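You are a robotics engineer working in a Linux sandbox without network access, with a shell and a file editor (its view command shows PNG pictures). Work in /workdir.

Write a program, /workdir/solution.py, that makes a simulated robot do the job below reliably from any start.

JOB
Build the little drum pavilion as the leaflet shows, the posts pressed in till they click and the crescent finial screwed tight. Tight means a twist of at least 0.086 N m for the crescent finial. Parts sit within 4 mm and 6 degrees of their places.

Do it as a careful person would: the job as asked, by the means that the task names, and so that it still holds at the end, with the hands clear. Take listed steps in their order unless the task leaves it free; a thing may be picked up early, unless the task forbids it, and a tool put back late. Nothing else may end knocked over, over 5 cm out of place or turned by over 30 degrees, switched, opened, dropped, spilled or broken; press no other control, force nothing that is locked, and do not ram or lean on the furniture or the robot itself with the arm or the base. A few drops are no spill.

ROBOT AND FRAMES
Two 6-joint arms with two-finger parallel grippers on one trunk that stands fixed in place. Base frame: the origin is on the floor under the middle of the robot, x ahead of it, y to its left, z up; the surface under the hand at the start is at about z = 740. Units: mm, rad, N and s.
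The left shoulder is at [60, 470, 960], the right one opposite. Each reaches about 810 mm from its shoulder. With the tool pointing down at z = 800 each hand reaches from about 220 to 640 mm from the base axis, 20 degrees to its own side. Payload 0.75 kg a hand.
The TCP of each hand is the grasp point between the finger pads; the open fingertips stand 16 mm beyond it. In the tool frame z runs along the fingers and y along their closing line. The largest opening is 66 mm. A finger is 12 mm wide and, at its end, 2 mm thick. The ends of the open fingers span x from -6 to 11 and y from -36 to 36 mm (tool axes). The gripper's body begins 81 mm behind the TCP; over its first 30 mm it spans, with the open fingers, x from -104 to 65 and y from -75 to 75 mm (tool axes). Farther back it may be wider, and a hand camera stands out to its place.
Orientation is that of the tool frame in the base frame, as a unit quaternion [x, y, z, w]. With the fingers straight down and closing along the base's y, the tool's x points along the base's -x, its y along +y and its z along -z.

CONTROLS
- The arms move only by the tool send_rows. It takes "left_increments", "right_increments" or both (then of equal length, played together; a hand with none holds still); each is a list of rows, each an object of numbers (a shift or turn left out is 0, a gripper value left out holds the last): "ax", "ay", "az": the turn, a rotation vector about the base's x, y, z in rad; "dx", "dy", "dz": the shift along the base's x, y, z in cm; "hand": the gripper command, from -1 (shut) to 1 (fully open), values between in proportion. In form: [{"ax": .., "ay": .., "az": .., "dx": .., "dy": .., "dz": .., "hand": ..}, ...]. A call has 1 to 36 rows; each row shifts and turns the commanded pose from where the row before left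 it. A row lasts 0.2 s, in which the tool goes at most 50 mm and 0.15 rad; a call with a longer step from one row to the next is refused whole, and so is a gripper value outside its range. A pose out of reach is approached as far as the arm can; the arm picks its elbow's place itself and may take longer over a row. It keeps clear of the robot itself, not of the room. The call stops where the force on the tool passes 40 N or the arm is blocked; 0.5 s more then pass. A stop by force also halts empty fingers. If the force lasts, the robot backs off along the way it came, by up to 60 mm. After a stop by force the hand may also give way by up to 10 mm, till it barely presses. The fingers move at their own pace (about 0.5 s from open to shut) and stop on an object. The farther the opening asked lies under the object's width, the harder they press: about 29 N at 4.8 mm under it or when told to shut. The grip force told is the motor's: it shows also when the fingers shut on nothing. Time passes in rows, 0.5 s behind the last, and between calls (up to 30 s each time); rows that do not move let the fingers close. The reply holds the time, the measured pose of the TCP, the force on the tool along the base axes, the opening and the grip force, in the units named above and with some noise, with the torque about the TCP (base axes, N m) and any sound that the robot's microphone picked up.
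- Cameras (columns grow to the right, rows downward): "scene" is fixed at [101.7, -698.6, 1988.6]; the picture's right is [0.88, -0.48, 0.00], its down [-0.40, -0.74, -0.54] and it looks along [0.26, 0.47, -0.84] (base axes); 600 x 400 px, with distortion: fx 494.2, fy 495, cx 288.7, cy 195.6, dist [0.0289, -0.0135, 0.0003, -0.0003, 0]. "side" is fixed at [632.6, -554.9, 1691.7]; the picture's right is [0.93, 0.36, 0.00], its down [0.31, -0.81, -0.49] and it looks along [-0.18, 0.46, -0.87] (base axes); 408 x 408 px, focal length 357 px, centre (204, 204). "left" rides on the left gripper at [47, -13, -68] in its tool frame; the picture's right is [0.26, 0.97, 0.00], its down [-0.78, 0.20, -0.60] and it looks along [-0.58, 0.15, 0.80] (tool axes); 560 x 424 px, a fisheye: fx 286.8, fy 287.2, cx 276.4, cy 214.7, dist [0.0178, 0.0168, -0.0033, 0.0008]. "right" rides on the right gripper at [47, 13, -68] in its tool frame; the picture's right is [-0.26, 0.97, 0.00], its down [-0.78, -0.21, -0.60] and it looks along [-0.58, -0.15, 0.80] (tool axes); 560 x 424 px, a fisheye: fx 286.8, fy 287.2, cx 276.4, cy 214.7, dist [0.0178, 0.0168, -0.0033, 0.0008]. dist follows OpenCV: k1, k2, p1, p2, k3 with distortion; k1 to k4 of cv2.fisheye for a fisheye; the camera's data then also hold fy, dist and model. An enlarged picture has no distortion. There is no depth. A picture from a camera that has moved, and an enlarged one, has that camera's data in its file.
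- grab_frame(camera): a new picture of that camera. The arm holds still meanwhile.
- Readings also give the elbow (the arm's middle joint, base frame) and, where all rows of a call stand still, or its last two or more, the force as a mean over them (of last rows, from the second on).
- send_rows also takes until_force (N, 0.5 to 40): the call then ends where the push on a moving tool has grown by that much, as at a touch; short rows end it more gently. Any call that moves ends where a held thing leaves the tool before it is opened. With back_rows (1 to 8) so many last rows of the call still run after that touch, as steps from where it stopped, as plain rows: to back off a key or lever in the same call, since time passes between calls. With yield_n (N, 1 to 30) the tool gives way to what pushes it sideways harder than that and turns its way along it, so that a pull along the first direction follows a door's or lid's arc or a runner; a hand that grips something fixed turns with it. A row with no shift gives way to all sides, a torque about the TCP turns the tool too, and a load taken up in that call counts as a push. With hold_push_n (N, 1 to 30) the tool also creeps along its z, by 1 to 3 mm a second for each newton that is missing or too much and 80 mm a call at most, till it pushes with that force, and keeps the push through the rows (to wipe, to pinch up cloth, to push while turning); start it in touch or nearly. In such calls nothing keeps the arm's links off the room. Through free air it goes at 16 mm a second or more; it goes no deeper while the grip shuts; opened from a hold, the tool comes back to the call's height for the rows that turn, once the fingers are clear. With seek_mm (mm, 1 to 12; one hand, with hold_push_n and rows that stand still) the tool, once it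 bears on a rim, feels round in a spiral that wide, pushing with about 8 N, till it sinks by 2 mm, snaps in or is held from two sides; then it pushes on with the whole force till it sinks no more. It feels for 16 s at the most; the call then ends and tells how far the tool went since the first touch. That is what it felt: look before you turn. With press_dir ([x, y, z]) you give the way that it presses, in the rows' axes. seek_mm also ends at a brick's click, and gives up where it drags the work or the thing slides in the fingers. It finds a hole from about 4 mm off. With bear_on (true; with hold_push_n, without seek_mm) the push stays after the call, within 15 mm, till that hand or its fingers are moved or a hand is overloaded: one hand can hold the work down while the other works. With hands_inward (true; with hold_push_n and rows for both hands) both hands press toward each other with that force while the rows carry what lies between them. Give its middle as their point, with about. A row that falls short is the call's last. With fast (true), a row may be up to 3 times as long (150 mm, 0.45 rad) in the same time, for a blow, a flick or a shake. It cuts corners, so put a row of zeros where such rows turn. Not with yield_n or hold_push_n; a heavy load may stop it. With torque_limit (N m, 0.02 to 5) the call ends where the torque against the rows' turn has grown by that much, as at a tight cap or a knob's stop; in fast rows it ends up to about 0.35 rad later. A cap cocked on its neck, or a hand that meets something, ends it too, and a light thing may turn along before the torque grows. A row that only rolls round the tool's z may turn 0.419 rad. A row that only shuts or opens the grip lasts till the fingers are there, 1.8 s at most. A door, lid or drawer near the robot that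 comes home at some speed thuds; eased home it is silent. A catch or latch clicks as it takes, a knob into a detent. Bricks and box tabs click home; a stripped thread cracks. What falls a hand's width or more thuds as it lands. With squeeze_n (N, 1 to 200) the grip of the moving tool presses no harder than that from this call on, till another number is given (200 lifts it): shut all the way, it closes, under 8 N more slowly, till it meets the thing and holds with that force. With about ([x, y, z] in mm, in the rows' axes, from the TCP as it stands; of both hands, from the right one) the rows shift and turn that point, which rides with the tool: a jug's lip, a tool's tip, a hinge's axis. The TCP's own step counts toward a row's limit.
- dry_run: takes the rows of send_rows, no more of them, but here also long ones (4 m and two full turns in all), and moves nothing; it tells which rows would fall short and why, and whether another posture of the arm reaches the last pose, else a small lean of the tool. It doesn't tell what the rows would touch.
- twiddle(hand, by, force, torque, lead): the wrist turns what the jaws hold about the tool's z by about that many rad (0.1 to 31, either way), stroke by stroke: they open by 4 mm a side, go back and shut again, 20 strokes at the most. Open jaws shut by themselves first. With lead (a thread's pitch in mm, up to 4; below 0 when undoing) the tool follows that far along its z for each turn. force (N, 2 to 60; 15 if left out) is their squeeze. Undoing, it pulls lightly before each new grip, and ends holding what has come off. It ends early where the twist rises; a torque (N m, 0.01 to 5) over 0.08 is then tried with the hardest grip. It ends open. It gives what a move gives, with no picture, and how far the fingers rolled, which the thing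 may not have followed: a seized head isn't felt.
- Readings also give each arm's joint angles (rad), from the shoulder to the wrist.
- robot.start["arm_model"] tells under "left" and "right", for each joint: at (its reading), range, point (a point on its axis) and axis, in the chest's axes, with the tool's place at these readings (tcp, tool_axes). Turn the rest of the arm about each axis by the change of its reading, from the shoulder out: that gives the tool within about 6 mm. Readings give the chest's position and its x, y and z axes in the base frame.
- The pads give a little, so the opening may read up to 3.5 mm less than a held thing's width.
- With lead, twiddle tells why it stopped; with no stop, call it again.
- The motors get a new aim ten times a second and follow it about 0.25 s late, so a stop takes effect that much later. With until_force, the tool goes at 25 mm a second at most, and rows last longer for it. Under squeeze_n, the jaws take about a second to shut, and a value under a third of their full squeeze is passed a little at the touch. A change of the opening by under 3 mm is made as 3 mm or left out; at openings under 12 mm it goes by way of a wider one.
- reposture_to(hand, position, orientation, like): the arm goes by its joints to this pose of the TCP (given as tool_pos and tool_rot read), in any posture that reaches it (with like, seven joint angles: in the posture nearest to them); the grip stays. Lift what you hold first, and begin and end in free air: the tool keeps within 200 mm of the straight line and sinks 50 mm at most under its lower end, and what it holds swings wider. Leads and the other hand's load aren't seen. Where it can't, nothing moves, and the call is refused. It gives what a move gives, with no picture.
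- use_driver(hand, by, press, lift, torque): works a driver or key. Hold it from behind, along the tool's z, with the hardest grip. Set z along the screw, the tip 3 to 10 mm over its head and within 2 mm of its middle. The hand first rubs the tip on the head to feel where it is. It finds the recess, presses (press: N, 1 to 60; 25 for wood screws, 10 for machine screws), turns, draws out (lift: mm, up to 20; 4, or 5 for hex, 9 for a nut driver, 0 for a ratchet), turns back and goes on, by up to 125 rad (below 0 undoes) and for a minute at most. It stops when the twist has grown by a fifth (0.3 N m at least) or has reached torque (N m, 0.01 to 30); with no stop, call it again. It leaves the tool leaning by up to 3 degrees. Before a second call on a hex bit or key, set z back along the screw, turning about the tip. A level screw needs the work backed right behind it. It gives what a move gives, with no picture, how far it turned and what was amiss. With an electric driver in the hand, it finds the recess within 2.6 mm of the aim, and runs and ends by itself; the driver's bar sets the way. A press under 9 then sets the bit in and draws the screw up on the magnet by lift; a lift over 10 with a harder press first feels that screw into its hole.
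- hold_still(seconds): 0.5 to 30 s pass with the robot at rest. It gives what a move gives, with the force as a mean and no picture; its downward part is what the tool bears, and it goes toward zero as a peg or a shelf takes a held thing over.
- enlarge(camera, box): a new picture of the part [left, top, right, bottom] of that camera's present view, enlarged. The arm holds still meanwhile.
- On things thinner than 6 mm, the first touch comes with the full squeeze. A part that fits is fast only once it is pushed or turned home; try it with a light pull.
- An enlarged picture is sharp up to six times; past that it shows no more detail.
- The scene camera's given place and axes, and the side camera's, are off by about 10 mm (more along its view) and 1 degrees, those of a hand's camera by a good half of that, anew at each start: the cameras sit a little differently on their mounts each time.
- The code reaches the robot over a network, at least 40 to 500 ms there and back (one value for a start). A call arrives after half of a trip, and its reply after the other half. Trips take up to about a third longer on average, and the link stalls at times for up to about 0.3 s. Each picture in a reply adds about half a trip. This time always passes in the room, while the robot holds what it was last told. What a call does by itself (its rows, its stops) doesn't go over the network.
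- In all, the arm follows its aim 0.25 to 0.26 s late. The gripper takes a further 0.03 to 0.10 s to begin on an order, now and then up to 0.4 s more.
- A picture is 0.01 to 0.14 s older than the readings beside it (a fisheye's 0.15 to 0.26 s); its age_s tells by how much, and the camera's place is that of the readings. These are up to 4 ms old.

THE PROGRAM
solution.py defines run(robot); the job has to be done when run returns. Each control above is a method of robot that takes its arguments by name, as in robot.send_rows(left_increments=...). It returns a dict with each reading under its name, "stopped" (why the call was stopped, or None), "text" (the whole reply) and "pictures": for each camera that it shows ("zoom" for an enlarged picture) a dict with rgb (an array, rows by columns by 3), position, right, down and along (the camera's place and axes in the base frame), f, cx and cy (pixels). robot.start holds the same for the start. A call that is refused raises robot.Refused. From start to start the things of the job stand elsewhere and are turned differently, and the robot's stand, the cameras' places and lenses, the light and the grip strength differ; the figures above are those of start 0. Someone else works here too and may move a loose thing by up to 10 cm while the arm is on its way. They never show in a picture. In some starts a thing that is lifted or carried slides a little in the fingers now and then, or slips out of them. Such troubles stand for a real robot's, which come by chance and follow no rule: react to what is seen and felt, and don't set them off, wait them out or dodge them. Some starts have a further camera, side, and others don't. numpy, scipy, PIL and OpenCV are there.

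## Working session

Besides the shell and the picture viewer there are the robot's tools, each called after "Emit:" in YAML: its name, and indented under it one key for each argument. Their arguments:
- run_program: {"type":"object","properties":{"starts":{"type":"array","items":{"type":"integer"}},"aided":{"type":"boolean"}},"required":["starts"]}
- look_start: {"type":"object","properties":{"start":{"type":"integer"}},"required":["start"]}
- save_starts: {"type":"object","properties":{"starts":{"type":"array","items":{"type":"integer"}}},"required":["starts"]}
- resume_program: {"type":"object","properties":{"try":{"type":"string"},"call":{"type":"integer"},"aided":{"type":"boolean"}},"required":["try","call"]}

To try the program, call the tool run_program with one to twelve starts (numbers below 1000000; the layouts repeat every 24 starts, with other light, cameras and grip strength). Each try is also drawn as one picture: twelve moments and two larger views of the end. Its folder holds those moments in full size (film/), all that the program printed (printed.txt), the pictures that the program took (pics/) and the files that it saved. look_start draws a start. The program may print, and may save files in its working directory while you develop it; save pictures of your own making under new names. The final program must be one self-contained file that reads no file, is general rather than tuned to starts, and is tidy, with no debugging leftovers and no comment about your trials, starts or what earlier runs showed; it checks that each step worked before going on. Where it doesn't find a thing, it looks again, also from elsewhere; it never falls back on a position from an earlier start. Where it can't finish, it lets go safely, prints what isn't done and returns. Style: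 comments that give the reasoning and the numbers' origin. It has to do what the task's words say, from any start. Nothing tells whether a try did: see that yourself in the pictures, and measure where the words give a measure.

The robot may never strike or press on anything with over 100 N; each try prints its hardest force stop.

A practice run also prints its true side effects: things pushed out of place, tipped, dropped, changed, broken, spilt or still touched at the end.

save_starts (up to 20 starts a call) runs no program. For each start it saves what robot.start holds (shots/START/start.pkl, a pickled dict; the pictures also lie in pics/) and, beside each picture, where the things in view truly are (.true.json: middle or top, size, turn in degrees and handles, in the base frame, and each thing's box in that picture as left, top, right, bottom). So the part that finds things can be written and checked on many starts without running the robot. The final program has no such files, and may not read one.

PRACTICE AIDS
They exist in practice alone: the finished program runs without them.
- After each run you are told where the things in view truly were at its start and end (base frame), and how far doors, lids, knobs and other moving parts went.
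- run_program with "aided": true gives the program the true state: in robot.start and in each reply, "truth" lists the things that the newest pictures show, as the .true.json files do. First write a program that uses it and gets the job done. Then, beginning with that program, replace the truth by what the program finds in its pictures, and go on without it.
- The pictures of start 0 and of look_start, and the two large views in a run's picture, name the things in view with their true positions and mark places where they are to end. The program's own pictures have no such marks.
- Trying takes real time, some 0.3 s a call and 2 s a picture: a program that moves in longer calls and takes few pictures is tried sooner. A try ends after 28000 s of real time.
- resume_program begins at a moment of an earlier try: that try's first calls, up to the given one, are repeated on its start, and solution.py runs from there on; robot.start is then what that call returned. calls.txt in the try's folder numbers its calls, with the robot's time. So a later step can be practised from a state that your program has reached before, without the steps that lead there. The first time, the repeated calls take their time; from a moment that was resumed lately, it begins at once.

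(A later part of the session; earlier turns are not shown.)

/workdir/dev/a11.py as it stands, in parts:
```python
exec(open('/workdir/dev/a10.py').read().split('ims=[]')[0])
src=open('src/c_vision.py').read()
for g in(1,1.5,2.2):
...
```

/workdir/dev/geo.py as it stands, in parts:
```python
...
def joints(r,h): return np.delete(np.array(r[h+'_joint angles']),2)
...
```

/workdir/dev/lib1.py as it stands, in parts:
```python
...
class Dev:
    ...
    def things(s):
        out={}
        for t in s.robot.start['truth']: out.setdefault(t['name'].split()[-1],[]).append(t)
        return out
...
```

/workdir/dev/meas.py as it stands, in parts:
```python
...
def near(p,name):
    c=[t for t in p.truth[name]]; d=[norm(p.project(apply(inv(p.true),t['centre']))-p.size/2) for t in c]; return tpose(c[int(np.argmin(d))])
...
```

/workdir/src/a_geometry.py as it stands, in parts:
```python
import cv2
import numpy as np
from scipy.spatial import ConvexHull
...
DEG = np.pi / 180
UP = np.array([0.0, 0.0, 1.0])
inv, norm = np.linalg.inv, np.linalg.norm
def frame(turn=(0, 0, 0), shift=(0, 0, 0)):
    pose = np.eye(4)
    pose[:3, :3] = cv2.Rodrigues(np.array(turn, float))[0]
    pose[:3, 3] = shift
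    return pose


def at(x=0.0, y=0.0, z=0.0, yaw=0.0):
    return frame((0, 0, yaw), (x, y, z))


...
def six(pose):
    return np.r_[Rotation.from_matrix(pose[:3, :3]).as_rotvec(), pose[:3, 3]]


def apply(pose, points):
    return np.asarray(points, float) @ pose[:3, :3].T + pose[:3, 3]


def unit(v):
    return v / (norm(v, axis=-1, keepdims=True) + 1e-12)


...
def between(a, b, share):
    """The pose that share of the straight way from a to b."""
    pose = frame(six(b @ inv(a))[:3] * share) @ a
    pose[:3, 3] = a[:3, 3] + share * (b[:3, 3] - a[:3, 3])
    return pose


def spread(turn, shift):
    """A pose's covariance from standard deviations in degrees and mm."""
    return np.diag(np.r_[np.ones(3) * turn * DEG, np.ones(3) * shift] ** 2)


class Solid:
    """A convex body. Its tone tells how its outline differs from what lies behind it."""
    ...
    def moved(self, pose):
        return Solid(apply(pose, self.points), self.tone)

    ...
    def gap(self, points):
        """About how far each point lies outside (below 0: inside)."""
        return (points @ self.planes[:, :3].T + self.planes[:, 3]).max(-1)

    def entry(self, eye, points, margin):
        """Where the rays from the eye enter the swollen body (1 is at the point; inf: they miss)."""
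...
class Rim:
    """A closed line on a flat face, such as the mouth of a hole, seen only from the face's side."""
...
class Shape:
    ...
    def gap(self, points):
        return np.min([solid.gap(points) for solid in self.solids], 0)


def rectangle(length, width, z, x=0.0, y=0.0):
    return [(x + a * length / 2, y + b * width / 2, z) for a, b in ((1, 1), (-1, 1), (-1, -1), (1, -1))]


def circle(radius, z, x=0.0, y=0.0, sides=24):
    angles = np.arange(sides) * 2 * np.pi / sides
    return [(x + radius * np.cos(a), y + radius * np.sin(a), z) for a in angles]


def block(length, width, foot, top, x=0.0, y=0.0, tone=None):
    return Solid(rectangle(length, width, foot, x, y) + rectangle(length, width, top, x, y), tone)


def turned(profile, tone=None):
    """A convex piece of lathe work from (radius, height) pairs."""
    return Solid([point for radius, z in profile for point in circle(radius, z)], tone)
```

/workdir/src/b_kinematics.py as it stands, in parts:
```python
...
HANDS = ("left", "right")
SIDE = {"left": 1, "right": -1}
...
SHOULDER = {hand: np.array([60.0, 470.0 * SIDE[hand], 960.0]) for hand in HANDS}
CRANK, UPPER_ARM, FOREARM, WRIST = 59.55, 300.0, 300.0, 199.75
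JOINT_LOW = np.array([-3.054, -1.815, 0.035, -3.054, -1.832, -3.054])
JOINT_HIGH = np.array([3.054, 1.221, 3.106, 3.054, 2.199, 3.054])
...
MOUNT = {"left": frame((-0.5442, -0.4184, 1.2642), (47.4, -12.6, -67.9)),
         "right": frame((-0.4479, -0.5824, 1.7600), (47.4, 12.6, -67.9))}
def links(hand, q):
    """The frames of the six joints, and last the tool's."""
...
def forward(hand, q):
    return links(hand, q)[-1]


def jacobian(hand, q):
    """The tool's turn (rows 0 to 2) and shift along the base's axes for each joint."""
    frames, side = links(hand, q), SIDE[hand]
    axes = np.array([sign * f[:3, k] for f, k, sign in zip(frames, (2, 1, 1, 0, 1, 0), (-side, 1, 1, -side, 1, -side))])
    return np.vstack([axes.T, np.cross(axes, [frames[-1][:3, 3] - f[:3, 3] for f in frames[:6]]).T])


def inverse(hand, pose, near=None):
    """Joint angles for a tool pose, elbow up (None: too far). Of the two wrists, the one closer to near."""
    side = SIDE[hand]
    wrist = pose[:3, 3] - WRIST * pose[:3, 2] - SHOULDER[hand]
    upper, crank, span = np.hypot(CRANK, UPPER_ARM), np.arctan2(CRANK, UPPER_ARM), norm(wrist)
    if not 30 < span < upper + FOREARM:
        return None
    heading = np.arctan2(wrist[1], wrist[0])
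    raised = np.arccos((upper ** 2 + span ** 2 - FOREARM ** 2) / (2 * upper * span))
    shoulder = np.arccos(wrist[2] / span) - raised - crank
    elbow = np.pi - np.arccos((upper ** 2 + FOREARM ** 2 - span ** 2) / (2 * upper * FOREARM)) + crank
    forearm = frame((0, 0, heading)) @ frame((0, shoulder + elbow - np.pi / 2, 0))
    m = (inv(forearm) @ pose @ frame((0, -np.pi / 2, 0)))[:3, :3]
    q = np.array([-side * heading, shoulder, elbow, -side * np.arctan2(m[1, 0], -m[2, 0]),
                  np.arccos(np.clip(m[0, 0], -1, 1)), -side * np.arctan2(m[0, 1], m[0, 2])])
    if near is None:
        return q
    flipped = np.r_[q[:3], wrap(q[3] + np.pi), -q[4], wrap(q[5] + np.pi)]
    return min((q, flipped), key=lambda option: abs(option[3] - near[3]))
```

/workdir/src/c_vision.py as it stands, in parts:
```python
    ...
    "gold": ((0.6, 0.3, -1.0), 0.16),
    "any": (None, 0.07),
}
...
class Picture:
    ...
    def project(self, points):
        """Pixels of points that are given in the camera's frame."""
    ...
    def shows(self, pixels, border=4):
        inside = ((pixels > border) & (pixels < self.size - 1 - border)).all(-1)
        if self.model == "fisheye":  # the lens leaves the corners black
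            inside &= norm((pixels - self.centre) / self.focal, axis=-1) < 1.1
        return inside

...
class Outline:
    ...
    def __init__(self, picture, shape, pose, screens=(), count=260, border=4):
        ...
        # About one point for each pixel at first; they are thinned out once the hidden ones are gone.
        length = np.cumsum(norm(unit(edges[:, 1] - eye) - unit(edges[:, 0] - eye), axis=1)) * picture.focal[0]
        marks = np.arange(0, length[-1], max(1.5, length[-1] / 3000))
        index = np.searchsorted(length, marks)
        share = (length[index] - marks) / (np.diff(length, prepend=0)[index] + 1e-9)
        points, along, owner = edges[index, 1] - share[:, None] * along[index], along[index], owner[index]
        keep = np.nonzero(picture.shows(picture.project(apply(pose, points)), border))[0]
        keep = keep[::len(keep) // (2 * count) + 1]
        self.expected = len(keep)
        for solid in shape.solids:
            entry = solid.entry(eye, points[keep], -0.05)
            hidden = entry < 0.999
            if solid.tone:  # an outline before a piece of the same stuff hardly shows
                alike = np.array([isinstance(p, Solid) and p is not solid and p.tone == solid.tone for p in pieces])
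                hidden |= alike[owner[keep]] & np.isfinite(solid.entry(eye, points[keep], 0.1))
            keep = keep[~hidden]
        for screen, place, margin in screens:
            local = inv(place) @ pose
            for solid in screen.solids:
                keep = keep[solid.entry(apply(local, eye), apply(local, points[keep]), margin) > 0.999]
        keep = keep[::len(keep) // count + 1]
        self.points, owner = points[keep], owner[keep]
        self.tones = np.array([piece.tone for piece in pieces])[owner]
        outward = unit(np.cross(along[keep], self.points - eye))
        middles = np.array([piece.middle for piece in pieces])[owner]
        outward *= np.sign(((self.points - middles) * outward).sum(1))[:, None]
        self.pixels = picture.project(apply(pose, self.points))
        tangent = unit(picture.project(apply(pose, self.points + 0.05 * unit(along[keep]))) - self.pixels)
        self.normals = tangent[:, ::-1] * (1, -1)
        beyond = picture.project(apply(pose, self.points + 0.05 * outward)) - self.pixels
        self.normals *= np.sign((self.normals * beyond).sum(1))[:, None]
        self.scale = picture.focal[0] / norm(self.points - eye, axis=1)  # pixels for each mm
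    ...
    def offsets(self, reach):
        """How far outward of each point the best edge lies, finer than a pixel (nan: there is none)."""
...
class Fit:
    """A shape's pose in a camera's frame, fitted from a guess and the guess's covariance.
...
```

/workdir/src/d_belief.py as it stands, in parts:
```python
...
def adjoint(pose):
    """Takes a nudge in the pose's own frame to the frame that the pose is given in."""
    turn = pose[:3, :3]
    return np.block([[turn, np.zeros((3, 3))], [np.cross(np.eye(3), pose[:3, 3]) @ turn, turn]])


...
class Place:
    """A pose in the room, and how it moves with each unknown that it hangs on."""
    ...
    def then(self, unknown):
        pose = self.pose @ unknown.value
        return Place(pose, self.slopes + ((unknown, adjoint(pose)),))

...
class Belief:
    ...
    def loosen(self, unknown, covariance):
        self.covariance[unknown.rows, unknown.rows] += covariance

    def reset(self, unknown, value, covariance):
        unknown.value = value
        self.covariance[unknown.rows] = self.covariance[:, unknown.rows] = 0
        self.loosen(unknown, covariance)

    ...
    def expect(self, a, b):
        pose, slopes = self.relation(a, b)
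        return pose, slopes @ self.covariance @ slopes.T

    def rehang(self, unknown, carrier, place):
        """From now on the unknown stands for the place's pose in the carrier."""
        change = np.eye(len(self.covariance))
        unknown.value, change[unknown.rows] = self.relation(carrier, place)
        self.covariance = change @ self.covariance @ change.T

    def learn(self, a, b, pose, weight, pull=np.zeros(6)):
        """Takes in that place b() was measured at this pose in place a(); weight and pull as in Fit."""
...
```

View /workdir/tmp/a.png

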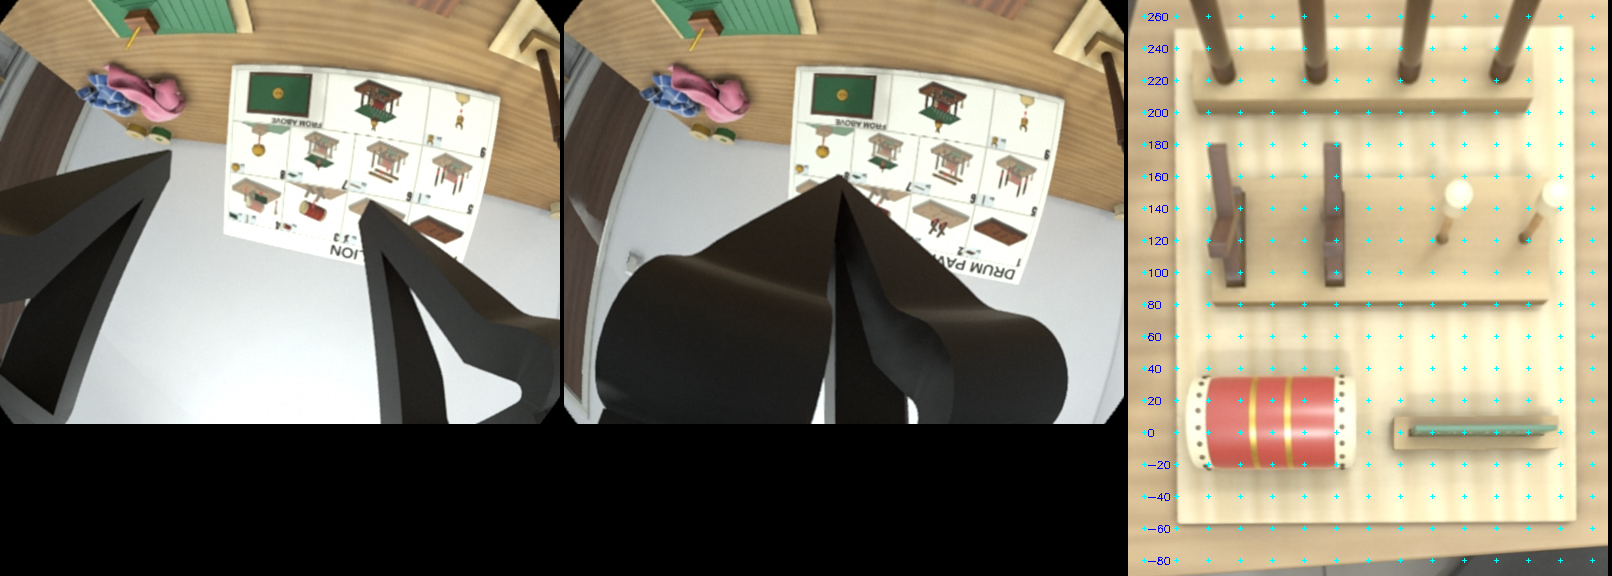

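```bash
cd /workdir && python3 - <<'EOF'
s=open('src/a_geometry.py').read()
s=s.replace("import cv2\n","from functools import cached_property, lru_cache\nfrom itertools import product\n\nimport cv2\n",1)
s=s.replace('''        return np.min([solid.gap(points) for solid in self.solids], 0)
''','''        return np.min([solid.gap(points) for solid in self.solids], 0)

    @cached_property
    def corners(self):
        return thinned(self.points)

    @cached_property
    def cloud(self):
        """Points along all edges."""
        edges = np.vstack([solid.edges for solid in self.solids])
        return thinned(np.vstack([self.points] + [np.linspace(a, b, int(norm(b - a) / 4) + 2) for a, b in edges]))


def thinned(points):
    return points[np.unique(np.floor(points / 4), axis=0, return_index=True)[1]]


def clearance(shape, pose, obstacles, enough=30.0):
    """The least distance to any (shape, pose). Convex bodies come closest at an edge or a corner."""
    back = inv(pose)
    for other, place in obstacles:
        local = back @ place
        if shape.gap(apply(local, other.middle)) - other.radius < enough:
            enough = min(enough, shape.gap(apply(local, other.cloud)).min(),
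                         other.gap(apply(inv(local), shape.corners)).min())
    return enough
''')
s=s.replace('''def turned(''','''def bevelled(length, width, foot, top, tone, bevel=0.6):
    """A block with its edges broken."""
    rings = [rectangle(length - 2 * a, width - 2 * b, z) for a, b, c in bevel * (1 - np.eye(3)) for z in (foot + c, top - c)]
    return Solid(np.vstack(rings), tone)


def turned(''')
open('src/a_geometry.py','w').write(s)
s=open('src/b_kinematics.py').read()
s=s.replace('''def inverse(hand, pose, near=None):
    """Joint angles for a tool pose, elbow up (None: too far). Of the two wrists, the one closer to near."""''','''def inverse(hand, pose, near=None):
    """Joint angles for a tool pose, elbow up (None: too far). The wrist is bent down, or is the one closer to near."""''')
s+='''

def pointing(heading, tilt, point=(0, 0, 0)):
    """A tool pose with the fingers tilted from straight down toward the heading, closing across it."""
    return at(*point, heading) @ frame((0, np.pi - tilt, 0))
'''
open('src/b_kinematics.py','w').write(s)
s=open('src/c_vision.py').read()
s=s.replace('''        self.expected = len(keep)
''','''        tones = np.array([piece.tone for piece in pieces])
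''')
s=s.replace('''                keep = keep[solid.entry(apply(local, eye), apply(local, points[keep]), margin) > 0.999]
''','''                entry = solid.entry(apply(local, eye), apply(local, points[keep]), margin)
                keep = keep[np.where(tones[owner[keep]] == solid.tone, np.isinf(entry), entry > 0.999)]
''')
s=s.replace("self.tones = np.array([piece.tone for piece in pieces])[owner]","self.tones = tones[owner]")
s=s.replace('''    "any": (None, 0.07),''','''    "pale": ((-0.5, 0.9, 0.1), 0.07),
    "any": (None, 0.07),''')
open('src/c_vision.py','w').write(s)
EOF
cat > src/e_parts.py <<'EOF'
# ---------------------------------------------------------------------------
# The kit and the hand, as measured from close-up pictures
# ---------------------------------------------------------------------------
TABLE = 740.0
TRAY_TOP, BASE_TOP = TABLE + 8, TABLE + 26
PAD = np.array([3.6, 0.0, 16.0])  # the middle of a fingertip's edge, in the tool frame
WIDE_OPEN = 66.0
BOTH = (1, -1)


@lru_cache(None)
def finger_shape(opening):
    """The fingers taper and toe in, so that their very tips meet."""
    corners = [(-1.37, -0.1, 16), (8.59, -0.1, 16), (-1.37, 1.5, 16), (8.59, 1.69, 16),
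               (-26.4, 6.9, -54), (22.5, 6.9, -54), (-26.4, 30, -54), (22.5, 32.8, -54)]
    return Shape(Solid([(x, s * (opening / 2 + y), z) for x, y, z in corners], "dark") for s in BOTH)


@lru_cache(None)
def hand_shape(hand, opening):
    carriages = [block(44, 30, -75, -54, y=s * (opening / 2 + 20), tone="dark") for s in BOTH]
    body = [block(46, 150, -98, -73, tone="dark"), block(70, 72, -228, -98, x=-5, tone="dark"),
            block(76, 46, -140, -92, x=-68, tone="dark"), block(36, 32, -98, -58, 50, -14 * SIDE[hand], "dark")]
    return Shape(finger_shape(opening).solids + carriages + body)


FOREARM_SHAPE = Shape([block(FOREARM + 40, 64, -28, 28, x=-FOREARM / 2, tone="dark")])


class Kind:
    """A sort of part. Its frame has z up as it is built in.

    twins: in how many turns about z it looks the same (0: it is round).
    grips: points to pinch; headings: the ways the hand may face there; width: what the fingers close on.
    deep: how far the fingertips reach past the point; spare: how much wider they open, in all.
    depth: how far it sinks from the first touch to its seat; play: how far off it may come down.
    """

    def __init__(self, name, shape, twins, grips=(), headings=(), width=0, deep=0, spare=0, depth=0, play=0):
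        self.name, self.shape, self.twins = name, shape, twins
        self.grips, self.headings = grips, np.array(headings) * DEG
        self.width, self.deep, self.opening = width, deep, min(round(width + spare), WIDE_OPEN)
        self.depth, self.play = depth, play


ANY_WAY = range(0, 360, 15)
LYING = frame((0, np.pi / 2, 0))

# The base's frame is in the middle of its top; its front, with the plaque's slot, is toward -y.
BASE = Kind("base", Shape(
    [block(220, 144, -14, 0), block(226, 150, -26, -14)],
    [Rim(circle(5.15, 0, 75 * a, 36 * b), "dark") for a, b in product(BOTH, BOTH)]
    + [Rim(circle(3.77, 0, 98 * s, -60), "dark") for s in BOTH]
    + [Rim(rectangle(11.4, 57.5, 0, 23 * s), "dark") for s in BOTH]
    + [Rim(rectangle(81.7, 4.4, 0, 0, -59), "dark"), Rim(rectangle(219.8, 143.8, 0), "any")]),
    twins=1, grips=[(0, 0, -4)], headings=(90, 270), width=34.6, deep=4, spare=6)
CRADLE = Kind("cradle", Shape(
    [bevelled(10, 56, 0, 21.2, "dark")]
    + [bevelled(10, 8, -26, 39.1, "dark").moved(frame((s * np.pi / 4, 0, 0), (0, 0, 39.5))) for s in BOTH]),
    twins=2, grips=[(0, 0, 39.5)], headings=(90, 270), width=10, deep=4, spare=14, depth=10, play=0.4)
DRUM = Kind("drum", Shape(
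    [turned([(radius, s * z) for radius, z in ((26.6, 29.5), (25.9, 35.3)) for s in BOTH], "red").moved(LYING)]
    + [turned([(25.9, s * 35.6), (24.4, s * 46.5)], "any").moved(LYING) for s in BOTH]),
    twins=2, grips=[(0, 0, 0)], headings=(0, 180), width=53, deep=9, spare=13, depth=3, play=1.0)
PLAQUE = Kind("plaque", Shape([block(80, 3, 0, 40, tone="green")]),
              twins=2, grips=[(x, 0, 31) for x in (0, -12, 12)], headings=(0, 180), width=3, deep=6, spare=11,
              depth=10, play=0.4)
BEATER = Kind("beater", Shape(
    [turned([(3, 0), (3, 55)], "any"), turned([(4, 55), (7, 57.8), (7, 70.9), (3.9, 74)], "any")]),
    twins=0, grips=[(0, 0, 64.5)], headings=ANY_WAY, width=14, deep=6, spare=14, depth=10, play=0.4)
POST = Kind("post", Shape(
    [turned([(4.5, 0), (4.5, 13)], "dark"), turned([(6.92, 13), (6.92, 125)], "dark"),
     turned([(3.5, 125), (3.5, 132.7), (1.8, 136)], "dark")]),
    twins=0, grips=[(0, 0, z) for z in (75, 90, 105)], headings=ANY_WAY, width=14, deep=8, spare=16,
    depth=13, play=0.4)
BEAM = Kind("beam", Shape([bevelled(180, 16, 0, 13.3, "any")], [Rim(circle(4.4, 13.3, 75 * s), "dark") for s in BOTH]),
            twins=2, grips=[(0, 0, 7.5)], headings=(0, 180), width=16, deep=3, spare=12, depth=11, play=0.7)
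ROOF = Kind("roof", Shape(
    [block(190, 104, 0, 7), Solid(rectangle(208, 123.6, 7) + rectangle(208, 123.6, 10) + rectangle(40, 38, 39.6), "green"),
     block(33.4, 33.4, 39.6, 56.6, tone="red"), turned([(2.4, 56.6), (2.4, 92)], "any")]),
    twins=2, grips=[(0, 0, 50)], headings=(0, 90, 180, 270), width=34, deep=5, spare=20, depth=7, play=0.7)
DOME = Kind("dome", Shape(
    [turned([(16.1, 0), (16.1, 4.6)], "gold"),
     turned([(17.7, 4.6), (18.8, 7), (19.5, 11), (18.6, 16), (14.7, 21), (10.6, 24.5), (7, 27)], "gold")],
    [Rim(circle(3.3, 27), "dark")]),
    twins=0, grips=[(0, 0, 11.5)], headings=ANY_WAY, width=39, deep=6, spare=14, depth=35.4, play=0.5)
FINIAL = Kind("finial", Shape(
    [turned([(8.95, 0), (8.95, 12), (3, 16.5)], "gold"),
     Solid([(11 * np.cos(a), 1.5 * s, 26 + 11 * np.sin(a)) for a in np.arange(140, 401, 20) * DEG for s in BOTH], "gold")]),
    twins=2, grips=[(0, 0, 8)], headings=(0, 30, 150, 180, 210, 330), width=17.6, deep=3, spare=14, depth=3, play=0.4)

# A tray's frame is in the middle of its top, with y away from the robot.
TRAY = Kind("tray", Shape([block(250, 310, -8, 0)], [Rim(rectangle(250, 310, 0), "pale")]), twins=2)
RACKS = Kind("tray with the racks", Shape(
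    TRAY.shape.solids + [block(100, 20, 0, 12, 60, -100), block(204, 77, 0, 11, 1, 17.5), block(201, 32, 0, 16, -6.5, 115)],
    TRAY.shape.rims), twins=1)
RACKED = ([(PLAQUE, at(60, -100))] + [(CRADLE, at(x, 17.5)) for x in (-25, -85)]
          + [(BEATER, at(x, 17.5)) for x in (90, 40)] + [(POST, at(x, 115, 3)) for x in (75, 20, -35, -90)])


class Thing:
    """One part or tray. Its pose is kept relative to its carrier: an arm, the base, or None for the room."""

    def __init__(self, belief, kind, pose, covariance):
        self.belief, self.kind, self.shape, self.carrier = belief, kind, kind.shape, None
        self.where = belief.add(pose, covariance)

    def place(self):
        return (self.carrier.place() if self.carrier else Place()).then(self.where)

    @property
    def pose(self):
        return self.place().pose

    def hang_on(self, carrier):
        self.belief.rehang(self.where, carrier.place() if carrier else Place(), self.place())
        self.carrier = carrier
EOF
cat > src/f_arm.py <<'EOF'
# ---------------------------------------------------------------------------
# An arm: where its tool and camera truly are, and moves that allow for its joints' friction
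# ---------------------------------------------------------------------------
# Where a joint comes to rest, less its command (rad), after turning backward (row 0) and forward (row 1).
# These are first guesses from the readings; each arm goes on learning its own.
LAG = np.array([[1.5, 36, 12, 3, 7, 3], [-2.5, 5, 0, -3, -1, -3]]) / 1000
STIFFNESS = np.array([200, 200, 200, 60, 60, 30]) * 1000.0  # N mm for each rad that a joint is held off


class Setback(Exception):
    """Something didn't work out; the step may be tried again."""


class Arm:
    def __init__(self, robot, belief, hand):
        self.robot, self.belief, self.hand = robot, belief, hand
        # The stated errors: degrees in the joints, millimetres in the stand, about 6 mm and 0.5 degrees in the mount.
        self.root = belief.add(at(*SHOULDER[hand]), spread(0.2, 7))
        self.offsets = belief.add(np.zeros(6), np.eye(6) * (1.8 * DEG) ** 2)
        self.play = belief.add(np.eye(4), spread(0.15, 0.5))
        self.mount = belief.add(MOUNT[hand], spread(0.45, (3.5, 4, 6.5)))
        self.lens = Picture(robot.start["pictures"][hand], hand)
        self.lag, self.sense = LAG.copy(), np.ones(6, int)
        self.held = self.command = None
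        self.read(robot.start)
        self.aim = self.q

    def read(self, reply):
        self.q = np.delete(reply[self.hand + "_joint angles"], 2)
        self.opening, self.force = reply[self.hand + "_opening"], np.array(reply[self.hand + "_force"])
        self.text, self.unseen = reply.get("text", ""), True
        self.belief.reset(self.play, np.eye(4), spread(0.15, 0.5))

    def place(self):
        root = Place().then(self.root).moved(at(*-SHOULDER[self.hand]))
        q = self.q + self.offsets.value
        tool = forward(self.hand, q)
        slope = adjoint(root.pose @ at(*tool[:3, 3])) @ jacobian(self.hand, q)
        return Place(root.pose @ tool, root.slopes + ((self.offsets, slope),)).then(self.play)

    def eye(self):
        return self.place().then(self.mount)

    @property
    def pose(self):
        return self.place().pose

    @property
    def stand(self):
        return self.root.value @ at(*-SHOULDER[self.hand])

    def pose_at(self, q):
        return self.stand @ forward(self.hand, q + self.offsets.value)

    def joints_for(self, pose):
        """The readings at which the tool truly has this pose (None: out of reach)."""
        q = inverse(self.hand, inv(self.stand) @ pose)
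        if q is None:
            return None
        q = q - self.offsets.value
        # Near a straight elbow or wrist, the robot's joints no longer follow the rows as they are meant.
        usable = (q > JOINT_LOW + 0.1).all() and (q < JOINT_HIGH - 0.1).all() and q[2] > 0.45 and q[4] > 0.2
        return q if usable else None

    def strain(self, pose):
        """How awkward a pose is for this arm: about 0 to 3, inf if it can't be had."""
        q = self.joints_for(pose)
        if q is None:
            return np.inf
        return (max(0, 1.1 - q[2]) / 0.4) ** 2 + (max(0, 0.6 - q[4]) / 0.25) ** 2 + 0.3 * q[3] ** 2 + 0.1 * q[5] ** 2

    def bodies(self, q=None):
        """The hand and the forearm as (shape, pose)."""
        tool = self.pose if q is None else self.pose_at(q)
        wrist = self.stand @ links(self.hand, (self.q if q is None else q) + self.offsets.value)[3]
        return [(hand_shape(self.hand, round(self.opening)), tool), (FOREARM_SHAPE, wrist)]

    def snap(self, points=None, border=14):
        """A picture by the hand's camera, enlarged as far as these points of the room stay in it."""
        if points is None:
            data = self.robot.grab_frame(camera=self.hand)["pictures"][self.hand]
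        else:
            size = self.lens.size
            pixels = self.lens.project(apply(inv(self.eye().pose), points)).clip(0, size)
            half = np.clip(np.ptp(pixels, axis=0).max() / 2 + border, size[0] / 12, size[1] / 2)  # sharp up to 6 times
            middle = np.clip((pixels.min(0) + pixels.max(0)) / 2, half, size - half)
            box = [int(value) for value in (*(middle - half), *(middle + half))]
            data = self.robot.enlarge(camera=self.hand, box=box)["pictures"]["zoom"]
        picture = Picture(data, self.hand)
        # The camera's told place gives the joints more finely than their own readings do.
        q = inverse(self.hand, picture.told @ inv(MOUNT[self.hand]), self.q)
        self.q = self.q if q is None else q
        return picture

    def reposture(self, q):
        """Goes there by the joints. Only this makes known where the commanded pose is."""
        pose = forward(self.hand, q)
        self.read(self.robot.reposture_to(hand=self.hand, position=pose[:3, 3].tolist(),
                                          orientation=Rotation.from_matrix(pose[:3, :3]).as_quat().tolist(),
                                          like=np.insert(q, 2, 0).tolist()))
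        self.command, self.aim = q, self.q

    def send(self, commands, opening=None, **options):
        """Sends commands for the joints as rows of the tool's pose."""
        rows, start = [], self.q
        for q in commands:
            before, after = forward(self.hand, self.command), forward(self.hand, q)
            turn, shift = six(after @ inv(before))[:3], after[:3, 3] - before[:3, 3]
            count = int(max(norm(turn) / 0.149, norm(shift) / 49.5)) + 1
            row = dict(zip(("ax", "ay", "az", "dx", "dy", "dz"), (np.r_[turn, shift / 10] / count).tolist()))
            rows += [row if opening is None else {**row, "hand": 2 * opening / WIDE_OPEN - 1}] * count
            self.command = q
        for first in range(0, len(rows), 36):
            reply = self.robot.send_rows(**{self.hand + "_increments": rows[first:first + 36]}, **options)
            self.read(reply)
            if reply["stopped"]:
                self.command = self.aim = self.q
                raise Setback(f"the {self.hand} arm was stopped: {reply['stopped']}")
        self.belief.loosen(self.offsets, np.eye(6) * (0.04 * DEG) ** 2 * norm(self.q - start))

    def follow(self, path, opening=None, rest=1, **options):
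        """Leads the joints' readings through the path, each command ahead by its joint's lag."""
        commands = []
        for q in path:
            self.sense = np.where(np.abs(q - self.aim) > 1e-4, q > self.aim, self.sense)
            lag = self.lag[self.sense, range(6)]
            if not commands and np.abs(self.aim - lag - self.command).max() > 0.004:
                commands.append(self.aim - lag)  # first take up the friction, so that all joints set off together
            commands.append(q - lag)
            self.aim = q
        self.send(commands + commands[-1:] * rest, opening, **options)

    def learn_lag(self, share):
        """To be called after a move through free air."""
        self.lag[self.sense, range(6)] += share * (self.q - self.aim)
        self.lag = self.lag.clip(LAG - 0.03, LAG + 0.03)

    def line(self, end, step, start=None):
        """Joint angles along the straight way to a tool pose, about step mm apart."""
        start = self.pose_at(self.aim) if start is None else start
        way = six(inv(start) @ end)
        count = int(np.hypot(norm(way[3:]), 200 * norm(way[:3])) / step) + 1
        path = [self.joints_for(between(start, end, (k + 1) / count)) for k in range(count)]
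        if any(q is None for q in path):
            raise Setback(f"the {self.hand} arm doesn't reach")
        return path

    def set_opening(self, opening, **options):
        self.send([self.command], opening, **options)

    def relax(self):
        """Takes all push off: the commands go to the middle of the friction around where the joints are."""
        self.aim = self.q
        self.send([self.q - self.lag.mean(0)] * 2)
EOF
cat > src/g_bench.py <<'EOF'
# ---------------------------------------------------------------------------
# The bench: looking at things, and getting about between them
# ---------------------------------------------------------------------------
IN_HAND = spread(3, 3)  # how far a thing may have slid in the fingers unnoticed
ON_TABLE = spread((0.05, 0.05, 3), (4, 4, 0.05))


def around(point, reach):
    return point + reach * np.vstack([np.eye(3), -np.eye(3)])


def raised(pose, height):
    return at(z=height) @ pose


class Bench:
    def __init__(self, robot):
        self.robot, self.belief, self.things = robot, Belief(), []
        self.arms = [Arm(robot, self.belief, hand) for hand in HANDS]

    def other(self, arm):
        return self.arms[arm is self.arms[0]]

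    def add(self, kind, pose, covariance):
        self.things.append(Thing(self.belief, kind, pose, covariance))
        return self.things[-1]

    def obstacles(self, *but):
        return [(thing.shape, thing.pose) for thing in self.things if thing not in but]

    def screens(self, arm, but=None):
        """All that may hide a thing from the arm's camera, as Outline takes it."""
        back = inv(arm.eye().pose)
        screens = [(finger_shape(round(arm.opening)), back @ arm.pose, 1.0)]
        screens += [(shape, back @ pose, 2.0) for shape, pose in self.other(arm).bodies()]
        return screens + [(thing.shape, back @ thing.pose, 0.8 if thing.kind.depth else -0.3)
                          for thing in self.things if thing is not but]

    def calibrate_camera(self, arm):
        """The open fingers are always in view, and show how the camera sits on the hand."""
        shape = finger_shape(round(arm.opening, 1))
        for points in (None, apply(arm.pose, shape.points)):
            picture = arm.snap(points)
            guess, covariance = self.belief.expect(arm.eye(), arm.place())
            fit = Fit(picture, shape, guess, 2 * covariance)
            if fit.support > 0.5:
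                self.belief.learn(arm.eye, arm.place, fit.pose, fit.weight, fit.pull)

    def match(self, arm, picture, thing, slack):
        """Looks for the thing where it is believed to be, then within the slack. Tells whether it was seen."""
        guess, covariance = self.belief.expect(arm.eye(), thing.place())
        screens = self.screens(arm, thing)
        fit = Fit(picture, thing.shape, guess, 2 * covariance + spread(0.1, 0.15), screens)
        if fit.support < 0.85 or fit.surprise > 3:
            loose = Fit(picture, thing.shape, guess, 3 * covariance + slack, screens)
            if loose.support > 0.6 and (loose.support > fit.support + 0.08 or fit.surprise > 3):
                self.belief.loosen(thing.where, slack)
                fit = loose
        if fit.support < 0.55:
            return False
        self.belief.learn(arm.eye, thing.place, fit.pose, fit.weight, fit.pull)
        return True

    def look_at(self, arm, thing, slack):
        return self.match(arm, arm.snap(apply(thing.pose, thing.shape.corners)), thing, slack)

    def room(self, arm, q, obstacles, opening):
        """How far the hand, its load and the forearm are from everything at these joint angles."""
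        (_, tool), forearm = arm.bodies(q)
        moving = [(hand_shape(arm.hand, round(opening)), tool), forearm]
        if arm.held:
            moving.append((arm.held.shape, tool @ arm.held.where.value))
        return min(clearance(shape, pose, obstacles, min(30, apply(pose, shape.corners)[:, 2].min() - TABLE))
                   for shape, pose in moving)

    def route(self, arm, start, goal, opening):
        """A path for the joints: straight if that is free, else over the top, and drawn in toward the shoulder."""
        obstacles = self.obstacles(arm.held) + self.other(arm).bodies()
        ends = [(arm.pose_at(q)[:3, 3], self.room(arm, q, obstacles, opening)) for q in (start, goal)]
        lowest, best = min(point[2] for point, _ in ends), (-np.inf, None)
        for rise, pull in sorted(product((0, 30, 60, 100, 140, 190, 250, 310), (0, 70, 150)), key=sum):
            vias = [self.lifted(arm, q, max(0, lowest + rise - point[2]), pull) for q, (point, _) in zip((start, goal), ends)]
            path, margin = self.paced(arm, [start, *vias, goal]), np.inf
            for q in [q for a, b in zip([start] + path, path) for q in ((a + b) / 2, b)]:
                here = arm.pose_at(q)[:3, 3]
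                # Fast moves stray by up to 20 mm; less is asked near the ends, where the pace is slow.
                wanted = min(22, *(room - 2 + 0.2 * norm(here - point) for point, room in ends))
                margin = min(margin, self.room(arm, q, obstacles, opening) - wanted, 100 * (q[4] - 0.15))
                if margin <= best[0]:
                    break
            if margin >= 0:
                return path
            best = max(best, (margin, path), key=lambda option: option[0])
        if best[0] < -14:
            raise Setback(f"no free way for the {arm.hand} arm")
        return best[1]

    @staticmethod
    def lifted(arm, q, rise, pull):
        """The joints with the tool higher by rise, and nearer the shoulder by pull or by what the reach demands."""
        pose = raised(forward(arm.hand, q), rise)
        wrist = pose[:3, 3] - WRIST * pose[:3, 2] - SHOULDER[arm.hand]
        span, out = max(585, norm(wrist - rise * UP)), norm(wrist[:2])
        allowed = min(max(out - pull, min(out, 220)), np.sqrt(max(span ** 2 - wrist[2] ** 2, 1)))
        result = inverse(arm.hand, at(*wrist[:2] * (allowed / out - 1)) @ pose)
        return q if result is None else result

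    @staticmethod
    def paced(arm, corners):
        """Rows along straight lines in the joints, setting off and ending gently."""
        fine = np.vstack([np.linspace(a, b, 8) for a, b in zip(corners, corners[1:])])
        poses = [forward(arm.hand, q) for q in fine]
        steps = np.array([six(inv(a) @ b) for a, b in zip(poses, poses[1:])])
        sizes = np.max([norm(steps[:, :3], axis=1) / 0.13, norm(steps[:, 3:], axis=1) / 36,
                        np.abs(np.diff(fine, axis=0)).max(1) / 0.2], 0)
        marks = np.r_[0, np.cumsum(sizes + 1e-9)]
        count = int(marks[-1]) + 3
        pace = np.minimum(1, np.minimum(np.arange(count) + 1, count - np.arange(count)) / 3)
        return list(np.array([np.interp(np.cumsum(pace) / pace.sum() * marks[-1], marks, joint) for joint in fine.T]).T)

    def go(self, arm, pose, opening=None, then=()):
        goal = arm.joints_for(pose)
        if goal is None:
            raise Setback(f"the {arm.hand} arm doesn't reach")
        arm.follow(self.route(arm, arm.aim, goal, max(arm.opening, opening or 0)) + list(then), opening, rest=2)
        arm.learn_lag(0.5)

    @staticmethod
    def viewpoint(arm, point, distance, heading, tilt):
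        """The tool pose that has the point at this distance in the camera's free view, just past the fingertips."""
        pose = pointing(heading, tilt)
        sight = MOUNT[arm.hand][:3, 3] + distance * unit(np.array([-0.35, 0.12 * SIDE[arm.hand], 0.93]))
        return at(*(point - apply(pose, sight))) @ pose

    def stand_by(self, worker, tool, points):
        """Brings the other arm to where it sees these points, across the worker's own line of sight."""
        arm, middle = self.other(worker), points.mean(0)
        working = [body for height in (0, 50) for body in worker.bodies(self.lifted(worker, worker.joints_for(tool), height, 0))]
        obstacles = self.obstacles(worker.held)
        own_sight = unit(middle - (tool @ worker.mount.value)[:3, 3])
        outward = np.arctan2(*(middle - SHOULDER[arm.hand])[1::-1])

        def cost(pose):
            if arm.strain(pose) > 3:
                return np.inf
            hand, eye = hand_shape(arm.hand, WIDE_OPEN), (pose @ arm.mount.value)[:3, 3]
            sight = unit(middle - eye)
            if clearance(hand, pose, obstacles) < 30 or clearance(hand, pose, working, 70) < 70:
                return np.inf
            hidden = ~arm.lens.shows(arm.lens.project(apply(inv(pose @ arm.mount.value), points)), 25)
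            for shape, place in obstacles + working[:2] + [(finger_shape(WIDE_OPEN), pose)]:
                local = apply(inv(place), np.vstack([eye, points]))
                for solid in shape.solids:
                    hidden |= solid.entry(local[0], local[1:], 1.0) < 0.97
            return (0.5 * arm.strain(pose) + 6 * hidden.mean() + 3 * (sight @ own_sight) ** 2
                    + 2 * (sight[2] + 0.5) ** 2 + norm(middle - eye) / 200)

        options = [self.viewpoint(arm, middle, distance, outward + turn * DEG, tilt * DEG) for distance, turn, tilt
                   in product((220, 280, 340), range(-60, 61, 15), (10, 25, 40, 50))]
        costs = [cost(pose) for pose in options]
        if min(costs) < cost(arm.pose_at(arm.aim)) - 0.5:
            self.go(arm, options[np.argmin(costs)], WIDE_OPEN)

    def park(self, arm):
        self.go(arm, self.parking(arm), WIDE_OPEN)

    @staticmethod
    def parking(arm):
        return pointing(-SIDE[arm.hand] * 20 * DEG, 0, (350, SIDE[arm.hand] * 300, 1070))

    def wake(self):
        for arm in self.arms:
            arm.reposture(inverse(arm.hand, self.parking(arm)))
            self.calibrate_camera(arm)
EOF
```

```text
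(no output)
```

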